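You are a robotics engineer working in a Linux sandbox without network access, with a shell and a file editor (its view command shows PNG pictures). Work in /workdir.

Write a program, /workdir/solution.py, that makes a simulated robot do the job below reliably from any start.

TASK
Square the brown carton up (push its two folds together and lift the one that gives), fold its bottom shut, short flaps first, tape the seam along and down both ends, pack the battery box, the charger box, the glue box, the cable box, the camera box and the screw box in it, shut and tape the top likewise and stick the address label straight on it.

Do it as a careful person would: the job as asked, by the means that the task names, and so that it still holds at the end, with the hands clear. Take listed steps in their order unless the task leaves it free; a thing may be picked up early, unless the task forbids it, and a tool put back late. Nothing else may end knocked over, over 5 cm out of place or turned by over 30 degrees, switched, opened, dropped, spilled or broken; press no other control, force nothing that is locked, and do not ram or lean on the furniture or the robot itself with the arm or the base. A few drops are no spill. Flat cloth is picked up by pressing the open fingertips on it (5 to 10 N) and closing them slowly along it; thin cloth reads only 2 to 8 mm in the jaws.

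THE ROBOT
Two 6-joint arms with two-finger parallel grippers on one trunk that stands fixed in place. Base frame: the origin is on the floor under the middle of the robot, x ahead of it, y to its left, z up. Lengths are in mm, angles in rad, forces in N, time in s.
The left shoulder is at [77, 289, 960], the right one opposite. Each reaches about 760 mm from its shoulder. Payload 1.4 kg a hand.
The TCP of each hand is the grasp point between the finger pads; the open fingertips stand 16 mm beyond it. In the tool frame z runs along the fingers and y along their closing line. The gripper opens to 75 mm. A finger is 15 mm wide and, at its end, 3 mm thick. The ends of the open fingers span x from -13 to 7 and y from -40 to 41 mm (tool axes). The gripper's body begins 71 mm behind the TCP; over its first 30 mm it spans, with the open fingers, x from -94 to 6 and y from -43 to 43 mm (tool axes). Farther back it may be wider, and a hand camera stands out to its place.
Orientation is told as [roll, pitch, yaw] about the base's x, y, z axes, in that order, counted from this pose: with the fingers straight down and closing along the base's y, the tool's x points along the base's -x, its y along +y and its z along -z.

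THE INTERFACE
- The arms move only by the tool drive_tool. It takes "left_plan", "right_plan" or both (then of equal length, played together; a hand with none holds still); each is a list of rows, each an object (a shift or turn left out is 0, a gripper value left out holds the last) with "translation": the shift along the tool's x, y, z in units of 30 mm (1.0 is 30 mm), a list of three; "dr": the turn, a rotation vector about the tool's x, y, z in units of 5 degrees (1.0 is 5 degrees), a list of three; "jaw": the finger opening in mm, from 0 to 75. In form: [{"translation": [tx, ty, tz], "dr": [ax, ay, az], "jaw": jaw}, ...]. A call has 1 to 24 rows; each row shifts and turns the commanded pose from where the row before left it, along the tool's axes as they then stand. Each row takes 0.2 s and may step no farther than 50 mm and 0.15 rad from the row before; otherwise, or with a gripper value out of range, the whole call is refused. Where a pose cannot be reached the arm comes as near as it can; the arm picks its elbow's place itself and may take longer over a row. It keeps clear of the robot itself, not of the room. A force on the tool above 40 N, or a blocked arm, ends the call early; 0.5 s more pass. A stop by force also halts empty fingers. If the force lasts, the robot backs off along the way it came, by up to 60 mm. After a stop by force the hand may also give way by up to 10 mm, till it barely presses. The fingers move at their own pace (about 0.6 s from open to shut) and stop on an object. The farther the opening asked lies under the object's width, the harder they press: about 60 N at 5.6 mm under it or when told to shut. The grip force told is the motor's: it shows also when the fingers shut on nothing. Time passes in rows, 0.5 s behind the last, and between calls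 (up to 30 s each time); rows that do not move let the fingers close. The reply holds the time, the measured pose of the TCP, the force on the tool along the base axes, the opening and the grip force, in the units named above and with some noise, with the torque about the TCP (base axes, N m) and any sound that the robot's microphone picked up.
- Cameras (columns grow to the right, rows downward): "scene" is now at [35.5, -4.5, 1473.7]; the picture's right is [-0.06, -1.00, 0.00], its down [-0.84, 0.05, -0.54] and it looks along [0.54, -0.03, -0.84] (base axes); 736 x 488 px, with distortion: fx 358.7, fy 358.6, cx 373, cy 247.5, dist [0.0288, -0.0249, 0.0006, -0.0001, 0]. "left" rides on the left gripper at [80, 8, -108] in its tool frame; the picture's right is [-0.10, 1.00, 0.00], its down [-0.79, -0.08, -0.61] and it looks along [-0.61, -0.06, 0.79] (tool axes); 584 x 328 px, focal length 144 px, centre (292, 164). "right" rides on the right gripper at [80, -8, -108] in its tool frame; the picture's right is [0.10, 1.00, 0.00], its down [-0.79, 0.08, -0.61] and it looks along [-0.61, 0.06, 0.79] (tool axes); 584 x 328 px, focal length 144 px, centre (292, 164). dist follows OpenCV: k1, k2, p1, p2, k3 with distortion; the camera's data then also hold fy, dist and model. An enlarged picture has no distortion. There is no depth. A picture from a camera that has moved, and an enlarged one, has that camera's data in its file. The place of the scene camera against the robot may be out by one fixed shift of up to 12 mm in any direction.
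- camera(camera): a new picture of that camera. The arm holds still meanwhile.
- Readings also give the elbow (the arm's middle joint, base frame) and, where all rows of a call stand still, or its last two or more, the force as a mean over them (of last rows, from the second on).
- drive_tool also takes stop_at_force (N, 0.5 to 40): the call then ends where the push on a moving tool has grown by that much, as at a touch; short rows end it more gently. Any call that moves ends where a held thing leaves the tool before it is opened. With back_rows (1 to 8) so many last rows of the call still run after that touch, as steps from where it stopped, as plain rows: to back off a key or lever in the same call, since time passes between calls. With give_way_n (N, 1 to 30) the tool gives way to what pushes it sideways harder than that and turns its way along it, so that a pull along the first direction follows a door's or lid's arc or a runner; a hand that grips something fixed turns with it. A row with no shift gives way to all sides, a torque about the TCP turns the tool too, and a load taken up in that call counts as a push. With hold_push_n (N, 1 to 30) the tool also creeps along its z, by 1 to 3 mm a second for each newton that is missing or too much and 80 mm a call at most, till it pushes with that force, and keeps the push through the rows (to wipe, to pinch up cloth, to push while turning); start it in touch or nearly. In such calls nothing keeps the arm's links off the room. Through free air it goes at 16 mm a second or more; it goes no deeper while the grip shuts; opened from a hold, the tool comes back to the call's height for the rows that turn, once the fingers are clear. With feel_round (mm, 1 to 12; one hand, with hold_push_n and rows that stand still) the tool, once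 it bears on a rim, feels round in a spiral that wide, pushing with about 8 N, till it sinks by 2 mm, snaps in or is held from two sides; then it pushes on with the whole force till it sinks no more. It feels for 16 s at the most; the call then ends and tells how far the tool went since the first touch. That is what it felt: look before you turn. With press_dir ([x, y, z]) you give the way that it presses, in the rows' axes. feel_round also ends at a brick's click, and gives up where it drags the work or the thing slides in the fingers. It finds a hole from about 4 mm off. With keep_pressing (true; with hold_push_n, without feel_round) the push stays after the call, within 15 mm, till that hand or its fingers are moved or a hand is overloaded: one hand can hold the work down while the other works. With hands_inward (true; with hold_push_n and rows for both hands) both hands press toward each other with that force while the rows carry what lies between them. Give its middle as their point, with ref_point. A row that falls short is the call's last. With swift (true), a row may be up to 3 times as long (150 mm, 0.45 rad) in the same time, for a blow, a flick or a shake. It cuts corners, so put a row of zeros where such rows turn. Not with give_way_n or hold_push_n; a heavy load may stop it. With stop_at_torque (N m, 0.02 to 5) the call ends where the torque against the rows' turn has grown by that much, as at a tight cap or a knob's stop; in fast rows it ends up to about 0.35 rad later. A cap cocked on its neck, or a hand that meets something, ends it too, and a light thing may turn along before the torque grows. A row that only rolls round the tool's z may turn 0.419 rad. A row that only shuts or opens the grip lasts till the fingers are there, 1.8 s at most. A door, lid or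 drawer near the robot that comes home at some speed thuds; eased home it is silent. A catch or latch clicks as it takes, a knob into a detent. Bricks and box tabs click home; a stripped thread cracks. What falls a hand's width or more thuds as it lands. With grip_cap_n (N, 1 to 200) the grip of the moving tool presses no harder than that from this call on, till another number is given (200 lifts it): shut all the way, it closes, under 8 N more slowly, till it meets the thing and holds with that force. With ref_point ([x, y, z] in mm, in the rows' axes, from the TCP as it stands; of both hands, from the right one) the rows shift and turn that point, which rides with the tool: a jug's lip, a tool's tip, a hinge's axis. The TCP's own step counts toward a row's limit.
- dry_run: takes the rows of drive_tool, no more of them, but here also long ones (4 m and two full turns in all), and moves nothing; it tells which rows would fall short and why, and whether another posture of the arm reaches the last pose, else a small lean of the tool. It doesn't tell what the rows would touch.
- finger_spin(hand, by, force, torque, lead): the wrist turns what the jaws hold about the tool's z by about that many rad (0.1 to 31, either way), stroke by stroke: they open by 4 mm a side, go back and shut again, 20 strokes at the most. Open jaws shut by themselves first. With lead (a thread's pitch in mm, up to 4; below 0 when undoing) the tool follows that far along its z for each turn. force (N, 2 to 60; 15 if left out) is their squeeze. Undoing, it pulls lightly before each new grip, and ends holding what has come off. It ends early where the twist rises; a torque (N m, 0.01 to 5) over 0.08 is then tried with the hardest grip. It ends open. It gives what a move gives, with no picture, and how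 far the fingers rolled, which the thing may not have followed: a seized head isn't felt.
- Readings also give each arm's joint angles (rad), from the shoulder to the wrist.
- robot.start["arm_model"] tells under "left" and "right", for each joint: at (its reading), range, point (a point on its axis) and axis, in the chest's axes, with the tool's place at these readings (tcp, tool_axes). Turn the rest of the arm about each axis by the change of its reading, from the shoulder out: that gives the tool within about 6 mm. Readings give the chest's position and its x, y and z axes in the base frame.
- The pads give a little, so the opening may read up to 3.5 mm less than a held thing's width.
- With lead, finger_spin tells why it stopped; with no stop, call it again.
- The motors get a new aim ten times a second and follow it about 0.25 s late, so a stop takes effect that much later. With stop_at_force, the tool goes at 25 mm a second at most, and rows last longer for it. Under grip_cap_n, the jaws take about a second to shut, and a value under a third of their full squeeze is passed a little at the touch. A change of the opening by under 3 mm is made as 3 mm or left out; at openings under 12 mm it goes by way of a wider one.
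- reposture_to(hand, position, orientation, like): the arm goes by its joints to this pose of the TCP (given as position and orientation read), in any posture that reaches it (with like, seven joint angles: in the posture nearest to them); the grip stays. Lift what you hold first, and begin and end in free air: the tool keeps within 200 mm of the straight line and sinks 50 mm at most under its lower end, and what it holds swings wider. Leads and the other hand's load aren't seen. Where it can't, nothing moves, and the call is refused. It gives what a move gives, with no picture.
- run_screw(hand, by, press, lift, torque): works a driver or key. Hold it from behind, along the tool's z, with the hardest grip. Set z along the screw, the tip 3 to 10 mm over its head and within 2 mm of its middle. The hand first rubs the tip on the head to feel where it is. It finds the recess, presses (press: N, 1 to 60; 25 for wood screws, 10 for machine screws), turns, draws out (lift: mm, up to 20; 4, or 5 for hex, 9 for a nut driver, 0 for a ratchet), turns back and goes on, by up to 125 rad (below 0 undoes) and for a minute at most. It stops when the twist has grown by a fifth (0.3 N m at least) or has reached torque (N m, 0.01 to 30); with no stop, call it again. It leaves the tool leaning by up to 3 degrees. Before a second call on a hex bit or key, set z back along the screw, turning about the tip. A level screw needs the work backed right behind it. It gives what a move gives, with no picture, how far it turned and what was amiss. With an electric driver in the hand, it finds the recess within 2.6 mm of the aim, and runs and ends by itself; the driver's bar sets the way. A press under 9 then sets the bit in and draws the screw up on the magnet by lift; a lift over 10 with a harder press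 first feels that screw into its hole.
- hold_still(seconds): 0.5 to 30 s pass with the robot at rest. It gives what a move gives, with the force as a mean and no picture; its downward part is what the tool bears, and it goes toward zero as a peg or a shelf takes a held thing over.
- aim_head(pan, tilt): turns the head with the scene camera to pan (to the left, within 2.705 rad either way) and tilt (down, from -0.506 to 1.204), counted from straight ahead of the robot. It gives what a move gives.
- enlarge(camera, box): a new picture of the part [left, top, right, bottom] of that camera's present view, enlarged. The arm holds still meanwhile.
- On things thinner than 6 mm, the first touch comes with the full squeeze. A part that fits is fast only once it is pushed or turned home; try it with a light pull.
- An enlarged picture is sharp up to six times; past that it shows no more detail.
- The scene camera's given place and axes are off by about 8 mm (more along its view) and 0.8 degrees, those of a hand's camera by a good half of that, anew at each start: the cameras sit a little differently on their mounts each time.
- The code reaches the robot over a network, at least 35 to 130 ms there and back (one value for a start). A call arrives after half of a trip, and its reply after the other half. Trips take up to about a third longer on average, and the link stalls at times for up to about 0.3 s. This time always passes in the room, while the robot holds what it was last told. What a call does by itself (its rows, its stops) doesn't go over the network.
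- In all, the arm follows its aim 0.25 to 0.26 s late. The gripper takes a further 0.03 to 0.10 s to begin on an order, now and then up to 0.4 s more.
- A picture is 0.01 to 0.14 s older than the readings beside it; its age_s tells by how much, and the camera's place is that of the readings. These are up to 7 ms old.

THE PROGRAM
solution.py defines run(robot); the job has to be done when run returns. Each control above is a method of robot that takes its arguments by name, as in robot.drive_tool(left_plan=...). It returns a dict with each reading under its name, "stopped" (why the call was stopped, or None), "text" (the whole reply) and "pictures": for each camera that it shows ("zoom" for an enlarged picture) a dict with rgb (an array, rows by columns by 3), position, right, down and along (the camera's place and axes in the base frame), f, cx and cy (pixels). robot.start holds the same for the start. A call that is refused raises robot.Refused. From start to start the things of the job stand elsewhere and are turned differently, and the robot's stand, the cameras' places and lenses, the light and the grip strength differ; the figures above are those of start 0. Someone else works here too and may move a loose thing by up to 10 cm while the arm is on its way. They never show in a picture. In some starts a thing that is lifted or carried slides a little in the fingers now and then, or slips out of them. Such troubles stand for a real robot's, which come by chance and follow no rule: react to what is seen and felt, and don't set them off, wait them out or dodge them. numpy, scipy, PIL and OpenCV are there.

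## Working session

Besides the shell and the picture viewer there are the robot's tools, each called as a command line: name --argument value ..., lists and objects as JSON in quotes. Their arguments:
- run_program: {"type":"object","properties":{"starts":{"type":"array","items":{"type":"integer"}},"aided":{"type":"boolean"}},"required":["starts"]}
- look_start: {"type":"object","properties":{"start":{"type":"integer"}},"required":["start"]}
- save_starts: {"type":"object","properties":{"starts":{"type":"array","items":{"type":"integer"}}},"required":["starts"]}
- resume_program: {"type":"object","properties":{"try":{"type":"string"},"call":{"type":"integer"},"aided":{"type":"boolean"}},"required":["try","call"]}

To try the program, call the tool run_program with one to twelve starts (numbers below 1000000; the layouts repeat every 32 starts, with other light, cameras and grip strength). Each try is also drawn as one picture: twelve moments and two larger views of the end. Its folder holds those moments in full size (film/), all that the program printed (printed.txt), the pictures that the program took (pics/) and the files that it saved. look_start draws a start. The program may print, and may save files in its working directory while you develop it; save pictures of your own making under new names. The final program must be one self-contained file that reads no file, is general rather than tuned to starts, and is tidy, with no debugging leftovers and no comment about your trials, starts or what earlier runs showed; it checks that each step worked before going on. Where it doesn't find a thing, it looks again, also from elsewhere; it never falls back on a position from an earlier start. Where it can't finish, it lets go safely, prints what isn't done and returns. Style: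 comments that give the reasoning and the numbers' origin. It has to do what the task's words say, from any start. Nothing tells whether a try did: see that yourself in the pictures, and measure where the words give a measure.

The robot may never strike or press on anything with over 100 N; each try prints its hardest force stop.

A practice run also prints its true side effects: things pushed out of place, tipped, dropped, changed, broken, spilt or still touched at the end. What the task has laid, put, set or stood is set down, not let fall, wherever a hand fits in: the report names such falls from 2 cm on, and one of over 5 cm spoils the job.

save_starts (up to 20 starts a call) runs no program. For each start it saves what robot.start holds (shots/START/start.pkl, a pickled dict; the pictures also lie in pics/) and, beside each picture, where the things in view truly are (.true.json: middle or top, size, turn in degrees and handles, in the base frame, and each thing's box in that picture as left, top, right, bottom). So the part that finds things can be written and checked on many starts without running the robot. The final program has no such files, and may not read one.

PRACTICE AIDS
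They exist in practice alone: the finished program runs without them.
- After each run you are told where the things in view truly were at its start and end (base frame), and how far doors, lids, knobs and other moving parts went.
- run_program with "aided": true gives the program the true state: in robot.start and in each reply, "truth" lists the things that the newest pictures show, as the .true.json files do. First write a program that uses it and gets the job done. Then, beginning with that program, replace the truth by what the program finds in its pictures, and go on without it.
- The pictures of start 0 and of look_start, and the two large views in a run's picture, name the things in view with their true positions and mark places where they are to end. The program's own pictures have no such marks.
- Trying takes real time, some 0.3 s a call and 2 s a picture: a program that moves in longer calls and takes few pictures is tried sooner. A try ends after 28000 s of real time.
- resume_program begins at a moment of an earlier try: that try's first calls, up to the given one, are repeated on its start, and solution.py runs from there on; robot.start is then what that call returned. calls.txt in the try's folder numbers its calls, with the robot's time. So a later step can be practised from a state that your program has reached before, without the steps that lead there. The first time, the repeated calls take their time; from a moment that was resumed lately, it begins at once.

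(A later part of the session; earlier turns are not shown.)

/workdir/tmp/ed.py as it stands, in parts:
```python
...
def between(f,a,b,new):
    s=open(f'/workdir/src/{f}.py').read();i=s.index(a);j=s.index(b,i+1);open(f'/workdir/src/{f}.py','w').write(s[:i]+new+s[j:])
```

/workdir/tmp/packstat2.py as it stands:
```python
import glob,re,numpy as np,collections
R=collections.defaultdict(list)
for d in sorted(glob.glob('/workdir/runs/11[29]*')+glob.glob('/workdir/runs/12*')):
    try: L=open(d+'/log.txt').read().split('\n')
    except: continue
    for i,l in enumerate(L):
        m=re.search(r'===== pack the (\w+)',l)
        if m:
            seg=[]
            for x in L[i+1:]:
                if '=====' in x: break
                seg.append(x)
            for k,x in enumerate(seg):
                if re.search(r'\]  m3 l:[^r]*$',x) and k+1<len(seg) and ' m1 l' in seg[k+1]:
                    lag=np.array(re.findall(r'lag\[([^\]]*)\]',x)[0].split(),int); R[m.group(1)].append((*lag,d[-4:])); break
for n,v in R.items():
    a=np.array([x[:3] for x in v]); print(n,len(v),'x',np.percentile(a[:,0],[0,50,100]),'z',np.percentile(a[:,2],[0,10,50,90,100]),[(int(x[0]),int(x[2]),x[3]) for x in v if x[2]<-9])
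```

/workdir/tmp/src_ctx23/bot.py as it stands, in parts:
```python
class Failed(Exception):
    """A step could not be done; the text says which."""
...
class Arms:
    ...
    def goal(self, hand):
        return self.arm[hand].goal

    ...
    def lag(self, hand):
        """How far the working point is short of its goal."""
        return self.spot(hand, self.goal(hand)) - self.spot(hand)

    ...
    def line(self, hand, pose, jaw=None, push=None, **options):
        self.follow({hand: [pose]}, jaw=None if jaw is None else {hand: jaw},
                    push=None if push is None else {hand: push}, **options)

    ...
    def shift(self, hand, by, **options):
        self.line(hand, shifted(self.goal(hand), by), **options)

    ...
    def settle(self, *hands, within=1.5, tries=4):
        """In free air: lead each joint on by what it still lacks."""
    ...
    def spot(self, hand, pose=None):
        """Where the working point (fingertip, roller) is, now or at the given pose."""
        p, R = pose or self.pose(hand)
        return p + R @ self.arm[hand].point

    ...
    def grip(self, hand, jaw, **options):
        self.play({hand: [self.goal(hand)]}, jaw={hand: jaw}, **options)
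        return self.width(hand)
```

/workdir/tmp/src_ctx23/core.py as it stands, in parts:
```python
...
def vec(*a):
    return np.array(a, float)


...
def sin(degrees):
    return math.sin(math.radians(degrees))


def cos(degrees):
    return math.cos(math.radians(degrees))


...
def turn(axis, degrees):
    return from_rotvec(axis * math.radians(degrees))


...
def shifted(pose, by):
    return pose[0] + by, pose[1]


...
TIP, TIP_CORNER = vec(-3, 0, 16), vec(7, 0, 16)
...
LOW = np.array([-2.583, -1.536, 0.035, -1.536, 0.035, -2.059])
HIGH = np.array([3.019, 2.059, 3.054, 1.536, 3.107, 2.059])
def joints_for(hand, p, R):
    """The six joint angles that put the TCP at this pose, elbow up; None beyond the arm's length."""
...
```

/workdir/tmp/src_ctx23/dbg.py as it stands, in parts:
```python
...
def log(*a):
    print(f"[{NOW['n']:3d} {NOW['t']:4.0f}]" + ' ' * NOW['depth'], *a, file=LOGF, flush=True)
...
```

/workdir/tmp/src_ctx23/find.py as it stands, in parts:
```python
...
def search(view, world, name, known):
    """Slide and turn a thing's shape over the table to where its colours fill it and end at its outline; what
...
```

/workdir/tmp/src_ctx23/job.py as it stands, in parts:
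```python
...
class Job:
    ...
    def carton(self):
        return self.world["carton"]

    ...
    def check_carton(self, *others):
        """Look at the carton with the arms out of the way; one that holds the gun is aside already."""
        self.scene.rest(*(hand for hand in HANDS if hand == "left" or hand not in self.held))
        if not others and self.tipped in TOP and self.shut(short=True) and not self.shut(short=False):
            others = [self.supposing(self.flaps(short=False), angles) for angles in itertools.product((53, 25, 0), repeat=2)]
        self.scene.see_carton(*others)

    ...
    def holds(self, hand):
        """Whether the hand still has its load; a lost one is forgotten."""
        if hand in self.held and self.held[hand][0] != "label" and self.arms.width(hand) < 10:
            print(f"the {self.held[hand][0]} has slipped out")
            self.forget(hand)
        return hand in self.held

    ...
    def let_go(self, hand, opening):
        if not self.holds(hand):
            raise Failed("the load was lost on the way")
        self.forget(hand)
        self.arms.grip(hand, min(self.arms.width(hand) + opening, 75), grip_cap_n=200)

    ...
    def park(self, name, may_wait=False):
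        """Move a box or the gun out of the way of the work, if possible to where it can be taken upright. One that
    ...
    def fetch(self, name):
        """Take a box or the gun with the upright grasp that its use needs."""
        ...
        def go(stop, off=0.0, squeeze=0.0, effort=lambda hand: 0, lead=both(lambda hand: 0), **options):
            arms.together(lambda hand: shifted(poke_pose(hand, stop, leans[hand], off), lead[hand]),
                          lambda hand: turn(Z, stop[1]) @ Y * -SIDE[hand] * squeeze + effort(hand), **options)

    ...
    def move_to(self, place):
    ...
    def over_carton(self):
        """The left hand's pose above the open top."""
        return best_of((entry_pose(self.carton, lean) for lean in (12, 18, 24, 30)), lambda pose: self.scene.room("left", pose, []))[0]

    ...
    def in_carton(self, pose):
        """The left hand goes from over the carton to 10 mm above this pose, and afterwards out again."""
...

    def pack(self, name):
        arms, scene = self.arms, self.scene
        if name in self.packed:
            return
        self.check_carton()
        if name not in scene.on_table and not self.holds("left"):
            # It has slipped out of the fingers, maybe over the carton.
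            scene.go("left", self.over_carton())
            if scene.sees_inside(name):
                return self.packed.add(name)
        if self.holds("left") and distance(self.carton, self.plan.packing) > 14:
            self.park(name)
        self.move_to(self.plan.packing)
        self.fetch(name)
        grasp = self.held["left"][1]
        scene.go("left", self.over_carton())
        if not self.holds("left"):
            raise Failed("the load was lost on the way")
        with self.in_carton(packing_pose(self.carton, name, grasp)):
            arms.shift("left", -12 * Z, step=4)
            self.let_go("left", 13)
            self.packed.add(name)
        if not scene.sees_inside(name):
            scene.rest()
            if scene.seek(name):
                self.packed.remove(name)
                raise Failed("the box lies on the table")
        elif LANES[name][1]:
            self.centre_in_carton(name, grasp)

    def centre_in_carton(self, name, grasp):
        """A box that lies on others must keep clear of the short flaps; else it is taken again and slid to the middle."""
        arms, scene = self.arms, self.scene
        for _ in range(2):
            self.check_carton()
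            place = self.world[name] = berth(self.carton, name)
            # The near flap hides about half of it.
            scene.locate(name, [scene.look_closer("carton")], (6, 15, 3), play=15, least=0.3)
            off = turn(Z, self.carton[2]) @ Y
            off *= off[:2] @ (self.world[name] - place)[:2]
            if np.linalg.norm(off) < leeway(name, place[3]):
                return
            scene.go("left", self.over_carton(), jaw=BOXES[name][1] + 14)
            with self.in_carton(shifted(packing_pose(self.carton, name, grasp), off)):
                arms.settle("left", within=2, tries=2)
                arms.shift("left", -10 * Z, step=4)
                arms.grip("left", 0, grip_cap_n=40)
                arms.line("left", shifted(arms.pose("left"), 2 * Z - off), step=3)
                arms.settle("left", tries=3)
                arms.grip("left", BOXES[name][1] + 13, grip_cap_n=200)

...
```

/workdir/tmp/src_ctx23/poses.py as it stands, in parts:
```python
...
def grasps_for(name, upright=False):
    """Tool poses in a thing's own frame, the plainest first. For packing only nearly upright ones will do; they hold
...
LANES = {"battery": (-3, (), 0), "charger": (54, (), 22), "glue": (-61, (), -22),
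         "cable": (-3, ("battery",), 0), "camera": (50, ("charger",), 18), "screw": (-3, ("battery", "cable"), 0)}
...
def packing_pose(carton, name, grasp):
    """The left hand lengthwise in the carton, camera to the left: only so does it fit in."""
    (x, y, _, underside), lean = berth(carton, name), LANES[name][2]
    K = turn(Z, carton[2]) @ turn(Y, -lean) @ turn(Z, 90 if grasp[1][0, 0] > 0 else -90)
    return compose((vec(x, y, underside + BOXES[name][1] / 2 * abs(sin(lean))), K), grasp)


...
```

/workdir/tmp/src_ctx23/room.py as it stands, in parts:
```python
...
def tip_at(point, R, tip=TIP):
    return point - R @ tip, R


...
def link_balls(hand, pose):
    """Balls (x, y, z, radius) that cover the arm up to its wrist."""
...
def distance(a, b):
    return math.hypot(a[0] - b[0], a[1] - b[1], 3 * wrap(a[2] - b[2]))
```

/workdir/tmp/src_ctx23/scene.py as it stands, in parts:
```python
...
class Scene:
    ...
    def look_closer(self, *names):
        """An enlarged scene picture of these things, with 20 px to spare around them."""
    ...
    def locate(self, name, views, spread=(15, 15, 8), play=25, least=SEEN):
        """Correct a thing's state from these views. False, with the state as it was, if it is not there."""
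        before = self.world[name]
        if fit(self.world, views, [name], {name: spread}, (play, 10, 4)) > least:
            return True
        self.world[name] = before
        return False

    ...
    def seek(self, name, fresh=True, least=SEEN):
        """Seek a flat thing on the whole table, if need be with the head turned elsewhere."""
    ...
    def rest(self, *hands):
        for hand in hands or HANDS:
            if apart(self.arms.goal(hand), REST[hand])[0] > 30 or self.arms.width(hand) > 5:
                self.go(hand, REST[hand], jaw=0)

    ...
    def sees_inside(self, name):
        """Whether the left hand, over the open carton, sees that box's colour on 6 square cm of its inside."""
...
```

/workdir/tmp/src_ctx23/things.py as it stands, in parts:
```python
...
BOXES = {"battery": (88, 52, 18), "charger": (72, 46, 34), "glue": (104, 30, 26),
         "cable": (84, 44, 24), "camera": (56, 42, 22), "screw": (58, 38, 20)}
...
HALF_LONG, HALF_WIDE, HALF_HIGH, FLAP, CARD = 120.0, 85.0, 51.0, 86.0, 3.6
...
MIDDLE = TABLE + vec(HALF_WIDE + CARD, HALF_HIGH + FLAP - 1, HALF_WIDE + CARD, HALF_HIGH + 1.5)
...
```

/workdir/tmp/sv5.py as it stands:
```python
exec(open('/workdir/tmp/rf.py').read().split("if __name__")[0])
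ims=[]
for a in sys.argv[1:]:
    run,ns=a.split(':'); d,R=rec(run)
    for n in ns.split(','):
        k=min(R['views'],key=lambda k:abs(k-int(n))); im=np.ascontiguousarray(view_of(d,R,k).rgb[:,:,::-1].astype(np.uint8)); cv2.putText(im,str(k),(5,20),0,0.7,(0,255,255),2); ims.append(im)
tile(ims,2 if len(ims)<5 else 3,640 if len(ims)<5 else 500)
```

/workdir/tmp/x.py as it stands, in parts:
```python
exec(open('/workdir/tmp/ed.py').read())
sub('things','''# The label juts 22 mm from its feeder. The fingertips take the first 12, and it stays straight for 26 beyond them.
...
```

```bash
cd /workdir && sed -n '/===== pack the battery/,/===== pack the screw/p' runs/136_start1113/log.txt | grep -v '> refind' | awk '/=====|FIT|EXC|> /{print;next} /l:\[ ?(3[3-9][0-9]|4[0-6][0-9]) +-/{print}' | cut -c1-150 | grep -v 'FIT carton' | tail -52; ls runs/136_start1113/pics | awk -F_ '$1>=515 && $1<=578' | grep -v json | tr '\n' ' '
```

```text
[451  776]   FIT charger 1.00 [451] [315.1 314.1 -90.1] | true None
[460  790]  m24 l:[395 -61 969] lag[2 1 3] P[0 0 0] w46 
[462  791]  m1 l:[399 -62 969] lag[-3  2  2] P[0 0 0] w46 
[463  792]  m1 l:[396 -62 969] lag[0 3 3] P[0 0 0] w46 
[464  795]  m12 l:[440 -72 810] lag[ 2 -2  1] P[0 0 0] w46 
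[465  796]  m3 l:[441 -73 783] lag[2 0 0] P[0 0 0] w46 
[466  797]  m3 l:[442 -75 774] lag[ 1  2 -3] P[0 0 0] w46 
[467  798]  m1 l:[447 -76 776] lag[-4  3 -5] P[0 0 0] w59 
[468  800]  m6 l:[430 -66 810] lag[ 3 -5  2] P[0 0 0] w59 
[469  802]  m9 l:[394 -56 971] lag[ 2 -3  0] P[0 0 0] w59 
[470  802] ===== pack the glue box
[470  802] > pack glue
[473  809]  > take glue
[475  813]   FIT glue 1.00 [475] [430.1 209.1   2.6] | true None
[482  828]  m12 l:[396 -61 968] lag[0 1 4] P[0 0 0] w29 
[484  829]  m1 l:[397 -63 971] lag[-1  4  1] P[0 0 0] w29 
[485  830]  m1 l:[395 -59 968] lag[ 1 -1  4] P[0 0 0] w29 
[486  833]  m12 l:[339 -64 802] lag[-1 -1 -2] P[0 0 0] w29 
[487  834]  m3 l:[337 -62 769] lag[ 2 -2  3] P[0 0 0] w29 
[488  835]  m3 l:[336 -62 767] lag[ 2 -2 -7] P[0 0 0] w29 
[489  836]  m1 l:[335 -63 770] lag[  3  -2 -10] P[0 0 0] w41 
[490  838]  m6 l:[348 -63 804] lag[2 0 0] P[0 0 0] w42 
[491  840]  m9 l:[398 -62 978] lag[-2  2 -7] P[0 0 0] w42 
[492  840] ===== pack the cable box
[492  840] > pack cable
[495  847]  > take cable
[497  850]   FIT cable 1.00 [497] [404.3 445.8  -0.4] | true None
[506  866]  m7 l:[396 -60 970] lag[-2  1  2] P[0 0 0] w42 
[508  869]  m11 l:[392 -70 809] lag[-1  1  2] P[0 0 0] w42 
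[509  870]  m3 l:[391 -68 781] lag[0 0 2] P[0 0 0] w42 
[510  871]  m3 l:[391 -69 773] lag[ 0  0 -2] P[0 0 0] w42 
[511  872]  m1 l:[390 -68 771] lag[1 0 0] P[0 0 0] w56 
[512  874]  m6 l:[391 -66 810] lag[ 0 -1  3] P[0 0 0] w56 
[513  876]  m8 l:[395 -60 968] lag[-1  0  3] P[0 0 0] w56 
[514  876]  > centre_in_carton cable
[518  883]   FIT cable 0.48 [518] [390.4 -50.3  88.2 765.2] | true None
[518  883] ===== pack the camera box
[518  883] > pack camera
[519  883]  > take camera
[521  886]   FIT camera 1.00 [521] [417.7 332.4 -14.6] | true None
[530  901]  m24 l:[ 381  -47 1000] lag[ 13 -13 -29] P[0 0 0] w41 
[531  902]  m2 l:[394 -63 976] lag[ 0  3 -4] P[0 0 0] w41 
[533  903]  m1 l:[395 -61 970] lag[0 2 2] P[0 0 0] w41 
[534  905]  m10 l:[438 -69 825] lag[ 3 -3  8] P[0 0 0] w41 
[535  906]  m3 l:[440 -73 802] lag[1 1 3] P[0 0 0] w41 
[536  908]  m3 l:[441 -73 796] lag[ 1  1 -2] P[0 0 0] w41 
[537  908]  m1 l:[443 -75 795] lag[-1  3 -1] P[0 0 0] w54 
[538  910]  m5 l:[432 -67 825] lag[ 0 -3  5] P[0 0 0] w54 
[539  912]  m8 l:[395 -57 966] lag[-1 -3  5] P[0 0 0] w54 
[540  912]  > centre_in_carton camera
[544  919]   FIT camera 0.78 [544] [450.6 -55.5  88.9 781.2] | true None
[544  919] ===== pack the screw box
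515_left.png 518_zoom.png 520_left.png 528_zoom.png 538_left.png 541_zoom.png 543_left.png 553_zoom.png 560_left.png 564_zoom.png 565_zoom.png 566_zoom.png 568_left.png 
```

```bash
cd /workdir && sed -i "s#glob.glob('/workdir/runs/12\*')#glob.glob('/workdir/runs/1[2-9]*')#" tmp/packstat2.py && python3 -W ignore tmp/packstat2.py; sed -n 1,60p src/room.py | cut -c1-200; sed -n 72,101p src/poses.py | cut -c1-200
```

```text
battery 88 x [-5.  2.  7.] z [-7. -6. -4. -2.  2.] []
charger 86 x [-4.  1.  6.] z [-7.  -5.  -3.  -0.5  2. ] []
glue 85 x [-8.  0.  6.] z [-25. -13.  -5.  -3.  -1.] [(-1, -13, '1025'), (-7, -25, '1026'), (-5, -19, '1037'), (-3, -10, '1044'), (-5, -21, '1047'), (3, -10, '1043'), (-3, -10, '1049'), (-2, -18, '1050'), (-1, -22, '1051'), (-4, -11, '1052'), (-3, -11, '1054'), (1, -12, '1056'), (-6, -22, '1058'), (1, -10, '1061'), (-1, -13, '1075'), (-8, -10, '1100'), (2, -15, '1083'), (-4, -12, '1088'), (-5, -11, '1090'), (-8, -13, '1103'), (-3, -15, '1107'), (-6, -11, '1111')]
cable 85 x [-3.  0.  6.] z [-24.   -6.6  -4.   -1.    2. ] [(0, -10, '1024'), (-1, -16, '1105'), (-1, -24, '1112')]
camera 83 x [-5.  1.  7.] z [-21.   -4.8  -1.    1.    2. ] [(-1, -20, '1044'), (-5, -19, '1080'), (-2, -21, '1094')]
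screw 83 x [-4.  0.  8.] z [-24.  -7.  -4.  -1.   2.] [(-4, -24, '1047'), (8, -10, '1075'), (-2, -16, '1094'), (-3, -11, '1095'), (-1, -21, '1113')]


# ---------------------------------------------------------------- keeping clear

# A finger as balls (x, y from its pad, z, radius), then the gripper's body and the camera on its stalk.
FINGER_BALLS = np.array([(-8, 1, 12, 4), (2, 1, 12, 4), (-20, 3, -15, 6), (0, 3, -15, 6), (-55, 8, -55, 8), (-3, 8, -55, 8), (-35, 25, -55, 8)])
BODY_BALLS = np.array([(-44 + r * cos(a), 0.85 * r * sin(a), z, 12) for z, r in ((-81, 38), (-100, 38), (-135, 28), (-166, 25)) for a in range(0, 360, 45)]
                      + [(30, 0, -112, 10), (55, 0, -112, 10), (83, 0, -112, 22)])
# The robot keeps its arms off its own stand and the post of its head, by an outline of the hand that is somewhat
# wider than the hand itself. Both were measured with dry_run.
STAND = [(vec(0, 0, 427), np.eye(3), vec(167, 430, 428)), (vec(-60, 0, 1100), np.eye(3), vec(40, 40, 400))]
OUTLINE = np.array([(0, 0, 10, 5), (84, 0, -118, 21), *((x, y, -62, r) for x, r in ((0, 8), (-87, 6)) for y in (-54, 54))])
TABLE_TOP = vec(600, 0, TABLE - 50), np.eye(3), vec(420, 1100, 50)


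def tip_at(point, R, tip=TIP):
    return point - R @ tip, R


def local(place, *point):
    """A point given ahead of and left of a place (x, y, yaw), and by its height over the floor."""
    return vec(place[0], place[1], 0) + turn(Z, place[2]) @ vec(*point)


def cuboid(shape, K):
    """Middle, axes and half sizes of the block with these axes that holds the shape."""
    corners = np.vstack([points for _, points in shape]) @ K
    return K @ (corners.max(0) + corners.min(0)) / 2, K, np.ptp(corners, axis=0) / 2


def carried_along(balls, pose):
    return np.column_stack([balls[:, :3] @ pose[1].T + pose[0], balls[:, 3]])


def link_balls(hand, pose):
    """Balls (x, y, z, radius) that cover the arm up to its wrist."""
    q = joints_for(hand, *pose)
    if q is None:
        return EMPTY
    swung, fore = from_rotvec(-SIDE[hand] * q[0] * Z), q[1] + q[2] - FORE_BEND
    upper, forearm = (length * swung @ vec(math.sin(angle), 0, math.cos(angle)) for length, angle in ((UPPER, q[1]), (FORE, fore)))
    elbow, wrist = SHOULDER[hand] + 20 * swung @ X + upper, pose[0] - pose[1] @ TCP_FROM_WRIST
    links = [(*(elbow - upper * t), 50) for t in (0.25, 0.5, 0.75, 1)] + [(*(elbow + forearm * t), 50 - 10 * t) for t in (0, 0.25, 0.5, 0.75, 1)]
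    # The wrist's motor juts out square to the last link.
    motor = np.cross(wrist - elbow - forearm, swung @ Y) / WRIST_LINK
    return np.vstack([links, (*wrist, 40), (*(wrist + 36 * motor), 30), (*(wrist + 66 * motor), 32)])


def arm_balls(hand, pose, width, carried=EMPTY):
    """The same for the hand, what it carries, and the arm."""
    finger = FINGER_BALLS + (0, width / 2, 0, 0)
    return np.vstack([carried_along(np.vstack([finger, finger * (1, -1, 1, 1), BODY_BALLS, carried]), pose), link_balls(hand, pose)])


def gap(balls, blocks):
    """The least distance between any ball and any block; negative where they overlap."""
    least = 1000.0
    for middle, K, half in blocks:
        beyond = np.abs((balls[:, :3] - middle) @ K) - half
        least = min(least, (np.linalg.norm(np.maximum(beyond, 0), axis=1) + np.minimum(beyond.max(1), 0) - balls[:, 3]).min())
    else:
        length, width, height = BOXES[name]
        balls = np.array([(x * (length - height), y * (width - height), height, height) for x in (-1, 0, 1) for y in (-1, 1)]) / 2
    return carried_along(balls, pose)


def hand_for(name):
    return "right" if name == "gun" else "left"


def frame_of(name, state):
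    return on_table(state, GUN_HEIGHT if name == "gun" else TABLE)


def grasps_for(name, upright=False):
    """Tool poses in a thing's own frame, the plainest first. For packing only nearly upright ones will do; they hold
    a box 18 mm off its middle, so that the hand's bulk and its camera both fit between the carton's ends. A thing that
    lies far off and crosswise is taken askew."""
    if name == "gun":
        others = [(skew, forward, roll) for skew in (0, 25, -25)
                  for forward, roll in ((0, 0), (15, 0), (30, 0), (40, 0), (15, 180), (-15, 180), (-15, 0), (-30, 180))]
        return [TAPE_GRIP] + [(CARRY_POINT, leaning(skew, forward, 0, roll)) for skew, forward, roll in others if not upright]
    length, _, height = BOXES[name]
    # Leant farther to the side, the higher finger would pass over the box.
    slants = itertools.product((0, 20, -20), (0, 9, -9))
    leans = [(0, 10, 0)] if upright else [(skew, f * s, side) for skew, side in slants for f in (0, 10, 20, 30, 40, 46, 53) for s in (1, -1)]
    yaws = (0, 180) if upright or length > 60 else (0, 180, 90, 270)
    return [tip_at(turn(Z, yaw) @ vec(18 * upright, 0, max(height - 15, 5 + 10 * abs(sin(forward)))), leaning(yaw + skew, forward, side))
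            for skew, forward, side in leans for yaw in yaws]
```

```bash
cd /workdir && python3 -W ignore tmp/sv5.py 136_start1113:545,558,571,574
```

```text
(no output)
```

View /workdir/tmp/t.png

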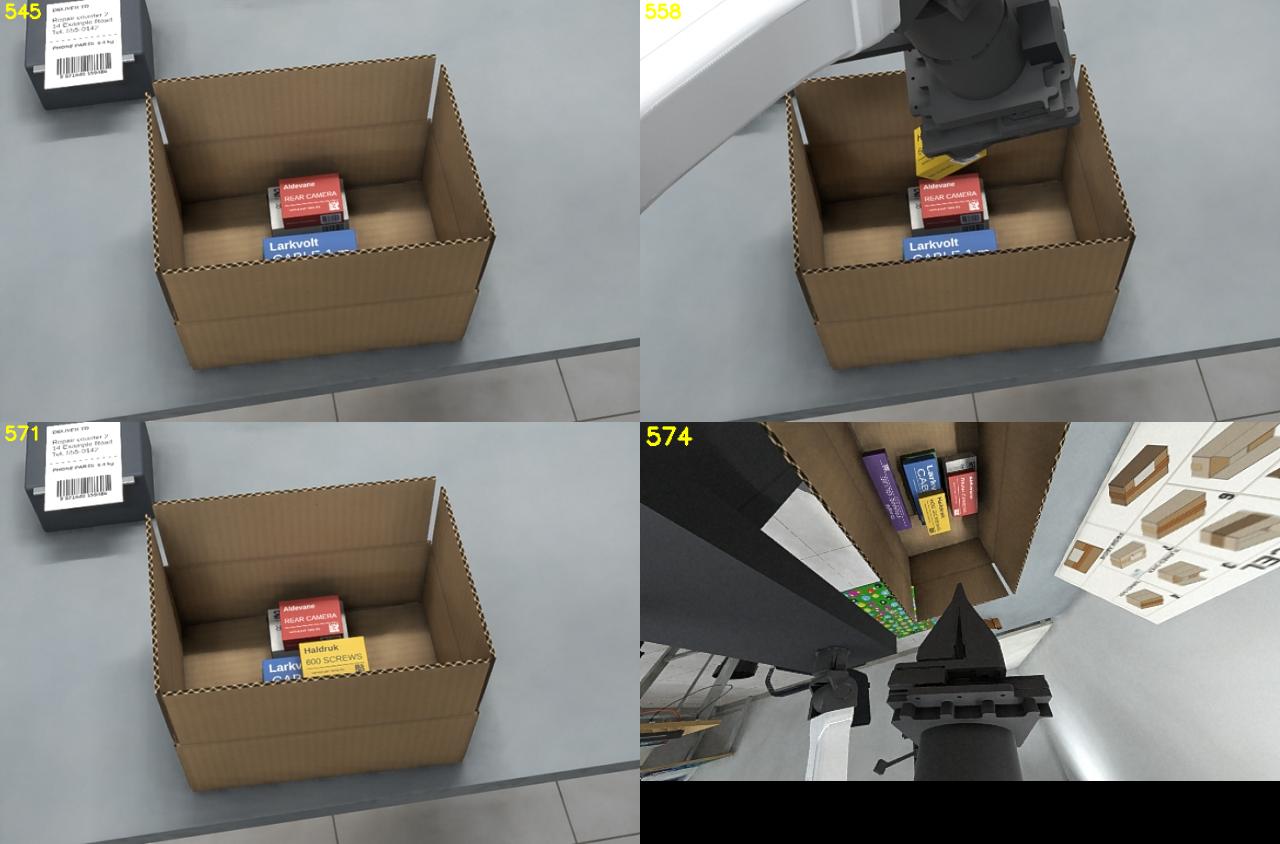

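```bash
cd /workdir && cat > tmp/packstat3.py <<'E'
import glob,re,numpy as np,collections
R=collections.defaultdict(list)
f=lambda k,x: np.array(re.findall(k+r'\[([^\]]*)\]',x)[0].split(),float)
for d in sorted(glob.glob('/workdir/runs/11[29]*')+glob.glob('/workdir/runs/1[2-9]*')):
    try: L=open(d+'/log.txt').read().split('\n')
    except: continue
    for i,l in enumerate(L):
        m=re.search(r'===== pack the (\w+)',l)
        if m:
            seg=[]
            for x in L[i+1:]:
                if '=====' in x: break
                seg.append(x)
            for k,x in enumerate(seg):
                if re.search(r'\]  m3 l:[^r]*$',x) and k+1<len(seg) and ' m1 l' in seg[k+1] and k>2 and 'lag' in seg[k-2]:
                    c=[y for y in seg[:k] if 'FIT carton' in y][-1]; c=np.array(re.findall(r'\[([^\]]*)\]',c)[2].split(),float)
                    p=f('l:',seg[k-1])+f('lag',seg[k-1]); a=np.radians(c[2]); loc=np.array([[np.cos(a),np.sin(a)],[-np.sin(a),np.cos(a)]])@(p-[c[0],c[1],0])[:2]
                    R[m.group(1)].append((d[-4:],f('lag',seg[k-2]),f('lag',seg[k-1]),f('lag',x),loc,c[3],c[8:12])); break
for n,v in R.items():
    ok=[x for x in v if x[2][2]>-6]
    print(n,len(v),'goal y',np.percentile([x[4][1] for x in ok],[0,10,50,90,100]).round(),'lag y',np.percentile([x[2][1] for x in ok],[0,50,100]))
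    if n!='glue':
        for x in v:
            if x[2][2]<=-6 or x[3][2]<-9: print('   ',*[np.round(y).astype(int) if not isinstance(y,str) else y for y in x])
E
python3 -W ignore tmp/packstat3.py
```

```text
battery 88 goal y [-23. -21. -18. -15. -13.] lag y [-10.  -2.   3.]
charger 86 goal y [-26. -24. -17. -14.  -7.] lag y [-11.  -2.   3.]
    1081 [ 1  0 -7] [ 1  1 -6] [ 0  2 -7] [ 47 -23] 88 [1 0 0 2]
glue 85 goal y [-22. -20. -18. -16. -13.] lag y [-9. -1.  5.]
cable 85 goal y [-24. -22. -18. -15. -12.] lag y [-11.  -2.   2.]
    1024 [ 0 -2  5] [-1 -4  1] [  0  -4 -10] [ -4 -19] 91 [2 0 0 1]
    1105 [ 2 -3  2] [ -1   0 -10] [ -1   3 -16] [ -2 -20] 88 [-1  0  0  0]
    1112 [ 1 -1  0] [ -1   4 -15] [ -1   5 -24] [ -3 -23] 88 [ 1  0  0 -2]
camera 83 goal y [-25. -23. -17. -14. -12.] lag y [-9. -2.  4.]
    1044 [-1 -1  0] [  1  -2 -11] [ -1   1 -20] [ 48 -18] 91 [1 0 0 0]
    1080 [-1 -3  2] [ -2  -3 -10] [ -5   0 -19] [ 48 -19] 91 [ 1  0  0 -1]
    1094 [ 1 -2  0] [ -1   2 -14] [ -2   5 -21] [ 47 -16] 91 [2 0 0 0]
screw 83 goal y [-32. -22. -17. -15. -11.] lag y [-11.  -2.   3.]
    1047 [-1  0  0] [ -3   1 -16] [ -4   3 -24] [ -3 -19] 90 [0 0 0 0]
    1075 [ 1 -5  7] [  8 -11   2] [  8 -10 -10] [ -4 -17] 90 [-1  0  0  0]
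    1094 [0 2 1] [ -2  12 -13] [ -2  16 -16] [ -3 -18] 91 [2 0 0 0]
    1095 [ 0 -6  4] [-3 -1 -3] [ -3  -1 -11] [ -3 -16] 91 [-1  0  1  0]
    1113 [ 0  1 -1] [ -1  10 -19] [ -1  16 -21] [ -2 -20] 88 [ 0  0 -1 -4]
```

```bash
cd /workdir && cat > tmp/geo1.py <<'E'
exec(open('/workdir/tmp/v2.py').read())
np.set_printoptions(precision=0,suppress=True,linewidth=200)
c=np.r_[395,-48,0,90,[90]*4,[0]*4,3.]
for name in ('screw','cable','camera'):
    g=grasps_for(name,True)[0]; p=packing_pose(c,name,g)
    print(name,'tip',p[0]+p[1]@TIP-[395,-48,0],'axes',(p[1]*100).T.ravel(), 'q',np.degrees(joints_for('left',*p)))
    for lab,pt in (('body end',(-94,0,-71)),('body end top',(-94,0,-101)),('cam',(105,0,-112)),('corner',(-94,43,-71)),('corner',(-94,-43,-71))):
        print('   ',lab,p[0]+p[1]@vec(*pt)-[395,-48,0])
    b=link_balls('left',p); print(b[-5:]-[395,-48,0,0])
print(np.degrees(LOW),np.degrees(HIGH),MIDDLE[3]+HALF_HIGH+FLAP)
E
python3 -W ignore tmp/geo1.py; sed -n 141,147p src/poses.py; grep -n "^56[0-5]\|^55[5-9]" runs/136_start1113/calls.txt | cut -c1-200
```

```text
screw tip [ -3. -18. 796.] axes [ -0.  98. -17. 100.   0.   0.   0. -17. -98.] q [ 48.  58.  57.  58.  83. -41.]
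    body end [ -3. -93. 897.]
    body end top [ -3. -87. 927.]
    cam [ -3. 111. 903.]
    corner [ 40. -93. 897.]
    corner [-46. -93. 897.]
[[ -51.   27. 1067.   42.]
 [  -9.  -19. 1056.   40.]
 [  -3.  -27.  983.   40.]
 [  21.  -53.  987.   30.]
 [  40.  -76.  991.   32.]]
cable tip [ -3. -18. 774.] axes [ -0.  98. -17. 100.   0.   0.   0. -17. -98.] q [ 48.  59.  59.  55.  83. -41.]
    body end [ -3. -93. 876.]
    body end top [ -3. -87. 905.]
    cam [ -3. 111. 882.]
    corner [ 40. -93. 876.]
    corner [-46. -93. 876.]
[[ -50.   26. 1050.   42.]
 [  -9.  -19. 1034.   40.]
 [  -3.  -27.  961.   40.]
 [  21.  -53.  966.   30.]
 [  40.  -76.  969.   32.]]
camera tip [ 48. -18. 794.] axes [  5.  98. -17.  95.   0.  31.  30. -17. -94.] q [ 49.  53.  68.  39.  97. -44.]
    body end [ 16. -93. 891.]
    body end top [  7. -87. 919.]
    cam [ 15. 111. 896.]
    corner [ 57. -93. 904.]
    corner [-24. -93. 878.]
[[ -65.   37. 1061.   42.]
 [ -26.   -8. 1042.   40.]
 [ -10.  -27.  972.   40.]
 [  12.  -52.  984.   30.]
 [  31.  -74.  994.   32.]]
[-148.  -88.    2.  -88.    2. -118.] [173. 118. 175.  88. 178. 118.] 929.5

def leeway(name, underside):
    """How far a box may lie off the carton's middle and still leave 5 mm to the edges of the short flaps."""
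    below_crease = TOP[3] - 4 - underside - BOXES[name][2]
    return HALF_LONG - math.sqrt(max(FLAP ** 2 - below_crease ** 2, 0)) - BOXES[name][0] / 2 - 5


555:555 934.0 s drive_tool
556:556 939.5 s drive_tool
557:557 941.3 s drive_tool
558:558 941.4 s enlarge
559:559 942.2 s drive_tool
560:560 944.8 s drive_tool
561:561 945.9 s drive_tool
562:562 947.2 s drive_tool
563:563 948.6 s drive_tool
564:564 949.4 s reposture_to
565:565 950.1 s reposture_to
```

```bash
cd /workdir && cat > tmp/e1.py <<'E'
exec(open('/workdir/tmp/ed.py').read())
between('job','    def pack(self, name):','    def centre_in_carton', '''    def put_in(self, name):
        arms, scene = self.arms, self.scene
        self.check_carton()
        if name not in scene.on_table and not self.holds("left"):
            # It has slipped out of the fingers, maybe over the carton.
            scene.go("left", self.over_carton())
            if scene.sees_inside(name):
                return self.packed.add(name)
        if self.holds("left") and distance(self.carton, self.plan.packing) > 14:
            self.park(name)
        self.move_to(self.plan.packing)
        self.fetch(name)
        grasp = self.held["left"][1]
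        scene.go("left", self.over_carton())
        if not self.holds("left"):
            raise Failed("the load was lost on the way")
        with self.in_carton(packing_pose(self.carton, name, grasp)):
            arms.shift("left", -12 * Z, step=4)
            self.let_go("left", 13)
            self.packed.add(name)
        if not scene.sees_inside(name):
            scene.rest()
            if scene.seek(name):
                self.packed.remove(name)
                raise Failed("the box lies on the table")

''')
E
cat tmp/ed.py; grep -n "def steps" -A22 src/job.py; grep -n "def attempt" -A40 src/job.py;  grep -n "upright" src/*.py | cut -c1-160
```

```text
def sub(f,a,b,n=1):
    s=open(f'/workdir/src/{f}.py').read();assert s.count(a)==n,(f,a,s.count(a));open(f'/workdir/src/{f}.py','w').write(s.replace(a,b))
def between(f,a,b,new):
    s=open(f'/workdir/src/{f}.py').read();i=s.index(a);j=s.index(b,i+1);open(f'/workdir/src/{f}.py','w').write(s[:i]+new+s[j:])
872:    def steps(self):
873-        def closing(end):
874-            return [(f"fold the {end} flaps", self.fold_flaps), (f"tape the {end}", self.tape)]
875-
876-        return [("look round", self.look_round), ("make room", self.make_room), ("square the carton up", self.square_up),
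877-                ("turn its bottom up", lambda: self.tip_till(1)), *closing("bottom"), ("stand it upright", lambda: self.tip_till(3)),
878-                *((f"pack the {name} box", functools.partial(self.pack, name)) for name in BOXES),
879-                *closing("top"), ("stick the label on", self.stick_label)]
880-
881-    def back_off(self):
882-        """Stop pushing, then draw the hands back along their fingers and up; out of the carton straight up."""
883-        arms = self.arms
884-        arms.play(both(lambda hand: [arms.pose(hand)] * 3), push=both(lambda hand: 0 * Z))
885-        for hand in HANDS:
886-            if not self.holds(hand):
887-                self.forget(hand)
888-            p, R = arms.goal(hand)
889-            if hand == "left" and self.tipped == 3 and p[2] < TOP[3] + 60 and gap(np.array([(*p, 0)]), [self.scene.block_of("carton")]) < -15 \
890-                    and self.carton[self.flaps(short=True)].max() < 45:
891-                arms.line(hand, self.over_carton(), step=12)
892-                continue
893-            options = [(p - back * R[:, 2] + up * Z, R) for back, up in ((35, 35), (0, 45), (40, 0), (0, 0))]
894-            if self.held.get(hand, "-")[0] == "gun" and abs(R[2, 2]) < 0.5:
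901:    def attempt(self, name, step):
902-        """Each step begins by looking, so after a mishap it can simply be begun again."""
903-        for _ in range(6):
904-            try:
905-                step()
906-                return True
907-            except (Failed, self.robot.Refused) as trouble:
908-                print(f"{name}: {trouble}")
909-            try:
910-                self.back_off()
911-            except (Failed, self.robot.Refused) as trouble:
912-                print(f"backing off: {trouble}")
913-        return False
914-
915-
916-def run(robot):
917-    job = Job(robot)
918-    steps = job.steps()
919-    while steps and job.attempt(*steps[0]):
920-        del steps[0]
921-    tidying = [("put the tape gun back", job.return_gun)] * (job.gun_home is not None) + [("clear the hands", job.free_hands)]
922-    steps += [step for step in tidying if not job.attempt(*step)]
923-    print("Not done: " + "; ".join(name for name, _ in steps) if steps else "The parcel is packed, taped and labelled.")
src/job.py:193:        """Move a box or the gun out of the way of the work, if possible to where it can be taken upright. One that
src/job.py:216:        """Take a box or the gun with the upright grasp that its use needs."""
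src/job.py:221:            grasp, mark = self.best_grasp(name, grasps_for(name, upright=True))
src/job.py:236:        """Things in the way go first, the leftmost before the others; then the boxes that cannot be taken upright."""
src/job.py:877:                ("turn its bottom up", lambda: self.tip_till(1)), *closing("bottom"), ("stand it upright", lambda: self.tip_till(3)),
src/plan.py:140:                yield "left", packing_pose(np.r_[place, 90], name, grasps_for(name, upright=True)[0]), (0, 0, 0), EMPTY
src/plan.py:231:        more the better it can be taken upright when its turn comes."""
src/plan.py:237:        return np.clip(0.5 + best_of(grasps_for(name, upright=True), lambda grasp: self.grasp_room(name, state, grasp, blocks))[1], 0.3, mark)
src/poses.py:28:    """A fingertip outside a short flap. Past 100 degrees it moves toward the crease and stands more upright,
src/poses.py:45:    """The open left fingers astride the seam, one on each long flap. They stand as upright as the arm's reach
src/poses.py:86:def grasps_for(name, upright=False):
src/poses.py:87:    """Tool poses in a thing's own frame, the plainest first. For packing only nearly upright ones will do; they hold
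src/poses.py:93:        return [TAPE_GRIP] + [(CARRY_POINT, leaning(skew, forward, 0, roll)) for skew, forward, roll in others if not upright]
src/poses.py:97:    leans = [(0, 10, 0)] if upright else [(skew, f * s, side) for skew, side in slants for f in (0, 10, 20, 30, 40, 46, 53) for s in (1, -1)]
src/poses.py:98:    yaws = (0, 180) if upright or length > 60 else (0, 180, 90, 270)
src/poses.py:99:    return [tip_at(turn(Z, yaw) @ vec(18 * upright, 0, max(height - 15, 5 + 10 * abs(sin(forward)))), leaning(yaw + skew, forward, side))
src/things.py:13:# Height of the shut flaps when the carton is upside down, and when it is upright.
```

```bash
cd /workdir && cat >> tmp/e1.py <<'E'
sub('job','''    def centre_in_carton(self, name, grasp):
        """A box that lies on others must keep clear of the short flaps; else it is taken again and slid to the middle."""
        arms, scene = self.arms, self.scene
''','''    def centre_in_carton(self, name):
        """A box that lies on others must keep clear of the short flaps; else it is taken again and slid to the middle."""
        arms, scene, grasp = self.arms, self.scene, grasps_for(name, upright=True)[0]
''')
sub('job','''                arms.line("left", shifted(arms.pose("left"), 2 * Z - off), step=3)
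                arms.settle("left", tries=3)
                arms.grip("left", BOXES[name][1] + 13, grip_cap_n=200)
''','''                try:
                    arms.line("left", shifted(arms.pose("left"), 2 * Z - off), step=3)
                    arms.settle("left", tries=3)
                finally:
                    arms.grip("left", BOXES[name][1] + 13, grip_cap_n=200)

    def pack(self, name):
        if name not in self.packed:
            self.put_in(name)
        if LANES[name][1]:
            self.centre_in_carton(name)
''')
sub('scene','(0.55 if max(shares) > 0.9 else 0.65)','(0.55 if max(shares) > 0.8 else 0.65)')
E
python3 tmp/e1.py && cat > tmp/probe_c.py <<'E'
_in = Job.in_carton
def in_carton(self, pose):
    arms = self.arms
    if 'left' in self.held and self.held['left'][0] in ('cable', 'screw'):
        entry = arms.goal('left'); name = self.held['left'][0]
        for tilt, offs in ((0, (4, 8, 12, 16)), (5, (12, 16, 20, 24)), (5, (-10, -15, -20, -25))):
            for dy in offs:
                self.scene.locate('carton', [self.scene.look_closer('carton')], (8, 8, 3), play=15)
                p = packing_pose(self.carton, name, self.held['left'][1]); K = turn(Z, self.carton[2])
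                p = tip_at(p[0] + p[1] @ TIP + dy * K @ Y, K @ turn(X, tilt) @ K.T @ p[1])
                arms.line('left', shifted(p, 70 * Z), step=15); arms.settle('left', within=2, tries=2); a = arms.lag('left')
                arms.line('left', shifted(p, 10 * Z), step=8); lag = arms.lag('left')
                log('PROBE', name, tilt, dy, np.round(lag), 'z', round(arms.spot('left')[2]), 'carton', self.carton[:4])
                arms.line('left', shifted(p, 70 * Z), step=15); arms.line('left', entry, step=20)
                if lag[2] < -7: break
        self.scene.locate('carton', [self.scene.look_closer('carton')], (8, 8, 3), play=15)
        pose = packing_pose(self.carton, name, self.held['left'][1])
    return _in(self, pose)
Job.in_carton = in_carton
STOP_AFTER = 'pack the screw box'
E
./mk.sh src/dbg.py tmp/probe_c.py && python3 -W ignore -c "
exec(open('/workdir/tmp/v2.py').read())
c=np.r_[395,-48,0,90,[90]*4,[0]*4,3.];g=grasps_for('screw',True)[0]; p=packing_pose(c,'screw',g);p=tip_at(p[0]+p[1]@TIP,turn(X,5)@p[1]);print(p[0]+p[1]@vec(105,0,-112)-[395,-48,0],p[0]+p[1]@vec(-94,0,-71)-[395,-48,0])"
```

```text
[ -3.  100.7 914. ] [  -3.  -101.1  890.5]
```

run_program --starts '[1107,1115,1116]' --aided true

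```text
start 1107: the program ran to its end; ended at 1402 s after 810 calls; force stops 0; side effects: none; picture: runs/137_start1107/film.png
truly, at the start (base frame, mm): battery box middle [333.0, 139.0, 749.0], turned -29.0 degrees; brown carton inside top [439.0, -35.0, 828.0], turned -75.0 degrees; charger box middle [343.0, 254.0, 757.0], turned -23.0 degrees; glue box middle [514.0, 265.0, 753.0], turned 80.0 degrees; cable box middle [320.0, 376.0, 752.0], turned -53.0 degrees; camera box middle [673.0, 101.0, 751.0], turned -119.0 degrees; screw box middle [440.0, 265.0, 750.0], turned 91.0 degrees; address label middle [633.0, 225.0, 815.0], turned -80.0 degrees; brown carton left bottom flap middle [386.0, -13.0, 749.0], turned to 0.0 degrees (shut 90.0, open 0.0); brown carton front bottom flap middle [391.0, -48.0, 742.0], turned to 0.0 degrees (shut 90.0, open 0.0); brown carton back bottom flap middle [436.0, -211.0, 752.0], turned to 0.0 degrees (shut 90.0, open 0.0); brown carton left wall middle [473.0, 11.0, 749.0], turned to 2.0 degrees (shut 90.0, open 0.0); brown carton back wall middle [526.0, -187.0, 752.0], turned to 178.0 degrees (shut 90.0, open 0.0); brown carton left top flap middle [560.0, 34.0, 749.0], turned to 0.0 degrees (shut 90.0, open 0.0); brown carton back top flap middle [617.0, -162.0, 752.0], turned to 0.0 degrees (shut 90.0, open 0.0); label feeder middle [659.0, 230.0, 777.0], turned -80.0 degrees
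truly, at the end (base frame, mm): brown carton middle [480.0, -46.0, 792.0], turned -89.0 degrees; battery box middle [388.0, -42.0, 756.0], turned -89.0 degrees; charger box middle [444.0, -41.0, 763.0], turned -88.0 degrees; cable box middle [269.0, 452.0, 752.0], turned 91.0 degrees; camera box middle [408.0, 346.0, 751.0], turned -95.0 degrees; screw box middle [440.0, 265.0, 750.0], turned 91.0 degrees; address label middle [633.0, 225.0, 815.0], turned -80.0 degrees
truly, parts that move: brown carton left bottom flap turns from 90 (shut) to 0 (open) degrees: 0 at the start, -0.3 to 158.4 on the way, 89.8 at the end; brown carton front bottom flap turns from 90 (shut) to 0 (open) degrees: 0 at the start, -0.1 to 90.4 on the way, 90.1 at the end; brown carton back bottom flap turns from 90 (shut) to 0 (open) degrees: 0 at the start, 0 to 90.5 on the way, 90.2 at the end; brown carton left wall turns from 90 (shut) to 0 (open) degrees: 2 at the start, 2 to 93 on the way, 91.7 at the end; brown carton back wall turns from 90 (shut) to 0 (open) degrees: 178 at the start, 45 to 178 on the way, 88.3 at the end; brown carton left top flap turns from 90 (shut) to 0 (open) degrees: 0 at the start, -1.5 to 0 on the way, -1.5 at the end; brown carton back top flap turns from 90 (shut) to 0 (open) degrees: 0 at the start, 0 to 1.1 on the way, 1 at the end; brown carton front top flap turns from 90 (shut) to 0 (open) degrees: 0 at the start, -1.5 to 0.8 on the way, -1.4 at the end
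pack the cable box: a move was cut short (row 9 (row 9: joint 4 at its end (1 is at the shoulder); short by 7.0 mm and 0.052 rad))
pack the cable box: a move was cut short (row 9 (row 9: joint 4 at its end (1 is at the shoulder); short by 12.0 mm and 0.07 rad))
pack the cable box: a move was cut short (row 9 (row 9: joint 4 at its end (1 is at the shoulder); short by 11.0 mm and 0.07 rad))
pack the cable box: a move was cut short (row 9 (row 9: joint 4 at its end (1 is at the shoulder); short by 14.0 mm and 0.087 rad))
pack the cable box: a move was cut short (row 9 (row 9: joint 4 at its end (1 is at the shoulder); short by 12.0 mm and 0.07 rad))
pack the cable box: a move was cut short (row 9 (row 9: joint 4 at its end (1 is at the shoulder); short by 12.0 mm and 0.07 rad))
Not done: pack the cable box; pack the camera box; pack the screw box; fold the top flaps; tape the top; stick the label on

start 1115: the program ran to its end; ended at 1184 s after 688 calls; force stops 0; side effects: none; picture: runs/137_start1115/film.png
truly, at the start (base frame, mm): brown carton middle [404.0, -111.0, 742.0], turned -77.0 degrees; battery box middle [307.0, 142.0, 749.0], turned 89.0 degrees; brown carton inside top [360.0, -121.0, 828.0], turned -77.0 degrees; charger box middle [429.0, 88.0, 757.0], turned -25.0 degrees; glue box middle [388.0, 211.0, 753.0], turned 76.0 degrees; cable box middle [511.0, 286.0, 752.0], turned 159.0 degrees; camera box middle [324.0, 370.0, 751.0], turned 158.0 degrees; screw box middle [587.0, -37.0, 750.0], turned 19.0 degrees; address label middle [565.0, 150.0, 815.0], turned -90.0 degrees; brown carton left bottom flap middle [308.0, -97.0, 749.0], turned to 0.0 degrees (shut 90.0, open 0.0); brown carton front bottom flap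 middle [312.0, -132.0, 742.0], turned to 0.0 degrees (shut 90.0, open 0.0); brown carton left wall middle [396.0, -77.0, 749.0], turned to 2.0 degrees (shut 90.0, open 0.0); brown carton left top flap middle [483.0, -57.0, 749.0], turned to 0.0 degrees (shut 90.0, open 0.0); brown carton back bottom flap middle [351.0, -298.0, 752.0], turned to 0.0 degrees (shut 90.0, open 0.0); brown carton front top flap middle [495.0, -90.0, 742.0], turned to 0.0 degrees (shut 90.0, open 0.0); brown carton back wall middle [442.0, -277.0, 752.0], turned to 178.0 degrees (shut 90.0, open 0.0)
truly, at the end (base frame, mm): brown carton middle [464.0, -40.0, 792.0], turned -88.0 degrees; battery box middle [370.0, -34.0, 756.0], turned 93.0 degrees; charger box middle [427.0, -38.0, 762.0], turned -88.0 degrees; glue box middle [312.0, -42.0, 760.0], turned -87.0 degrees; cable box middle [364.0, -40.0, 777.0], turned 88.0 degrees; camera box middle [422.0, -39.0, 790.0], turned 92.0 degrees; screw box middle [370.0, -41.0, 799.0], turned -88.0 degrees; address label middle [565.0, 150.0, 815.0], turned -90.0 degrees; red tape gun middle [438.0, -617.0, 769.0], turned -4.0 degrees
truly, parts that move: brown carton left bottom flap turns from 90 (shut) to 0 (open) degrees: 0 at the start, 0 to 155.6 on the way, 89.8 at the end; brown carton front bottom flap turns from 90 (shut) to 0 (open) degrees: 0 at the start, -0.1 to 90.4 on the way, 90.1 at the end; brown carton left wall turns from 90 (shut) to 0 (open) degrees: 2 at the start, 2 to 93.5 on the way, 91.2 at the end; brown carton left top flap turns from 90 (shut) to 0 (open) degrees: 0 at the start, -1.4 to 1.3 on the way, -1.4 at the end; brown carton back bottom flap turns from 90 (shut) to 0 (open) degrees: 0 at the start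, 0 to 90.4 on the way, 90 at the end; brown carton front top flap turns from 90 (shut) to 0 (open) degrees: 0 at the start, -1.4 to 0.6 on the way, -1.3 at the end; brown carton back wall turns from 90 (shut) to 0 (open) degrees: 178 at the start, 45 to 178 on the way, 88.8 at the end; brown carton back top flap turns from 90 (shut) to 0 (open) degrees: 0 at the start, 0 to 1.2 on the way, 1.2 at the end
Not done: pack the screw box; fold the top flaps; tape the top; stick the label on

start 1116: the program ran to its end; ended at 1256 s after 764 calls; force stops 0; side effects: none; picture: runs/137_start1116/film.png
truly, at the start (base frame, mm): battery box middle [359.0, 137.0, 749.0], turned -175.0 degrees; brown carton inside top [395.0, -105.0, 828.0], turned -90.0 degrees; charger box middle [634.0, 0.0, 757.0], turned -127.0 degrees; glue box middle [317.0, 244.0, 753.0], turned 180.0 degrees; cable box middle [511.0, 201.0, 752.0], turned 155.0 degrees; camera box middle [464.0, 308.0, 751.0], turned 115.0 degrees; screw box middle [334.0, 314.0, 750.0], turned -146.0 degrees; address label middle [615.0, 150.0, 815.0], turned -90.0 degrees; brown carton left bottom flap middle [350.0, -70.0, 749.0], turned to 0.0 degrees (shut 90.0, open 0.0); brown carton front bottom flap middle [346.0, -105.0, 742.0], turned to 0.0 degrees (shut 90.0, open 0.0); brown carton left wall middle [440.0, -70.0, 749.0], turned to 2.0 degrees (shut 90.0, open 0.0); brown carton back bottom flap middle [346.0, -275.0, 752.0], turned to 0.0 degrees (shut 90.0, open 0.0); brown carton left top flap middle [530.0, -70.0, 749.0], turned to 0.0 degrees (shut 90.0, open 0.0); brown carton back wall middle [440.0, -275.0, 752.0], turned to 178.0 degrees (shut 90.0, open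 0.0); brown carton back top flap middle [534.0, -275.0, 752.0], turned to 0.0 degrees (shut 90.0, open 0.0); label feeder middle [641.0, 150.0, 777.0], turned -90.0 degrees
truly, at the end (base frame, mm): brown carton middle [457.0, -50.0, 792.0], turned -89.0 degrees; battery box middle [365.0, -48.0, 756.0], turned 91.0 degrees; charger box middle [420.0, -45.0, 763.0], turned -88.0 degrees; glue box middle [307.0, -48.0, 760.0], turned 92.0 degrees; cable box middle [366.0, -55.0, 777.0], turned 90.0 degrees; camera box middle [414.0, -39.0, 791.0], turned 94.0 degrees; screw box middle [365.0, -49.0, 799.0], turned 92.0 degrees; address label middle [615.0, 150.0, 815.0], turned -90.0 degrees; red tape gun middle [442.0, -574.0, 769.0], turned 5.0 degrees
truly, parts that move: brown carton left bottom flap turns from 90 (shut) to 0 (open) degrees: 0 at the start, 0 to 160 on the way, 89.9 at the end; brown carton front bottom flap turns from 90 (shut) to 0 (open) degrees: 0 at the start, -1.7 to 90.4 on the way, 90.1 at the end; brown carton left wall turns from 90 (shut) to 0 (open) degrees: 2 at the start, 2 to 93 on the way, 91.6 at the end; brown carton back bottom flap turns from 90 (shut) to 0 (open) degrees: 0 at the start, -1.5 to 90.5 on the way, 90.1 at the end; brown carton left top flap turns from 90 (shut) to 0 (open) degrees: 0 at the start, -1.4 to 0 on the way, -1.4 at the end; brown carton back wall turns from 90 (shut) to 0 (open) degrees: 178 at the start, 45 to 178 on the way, 88.4 at the end; brown carton back top flap turns from 90 (shut) to 0 (open) degrees: 0 at the start, 0 to 1.3 on the way, 1.2 at the end; brown carton front top flap turns from 90 (shut) to 0 (open) degrees: 0 at the start, -1.5 to 0.7 on the way, -1.4 at the end
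pack the battery box: the fingers did not close on the battery
pack the screw box: a move was cut short (row 8 (row 8: joint 4 at its end (1 is at the shoulder); short by 13.0 mm and 0.087 rad))
Not done: pack the screw box; fold the top flaps; tape the top; stick the label on
```

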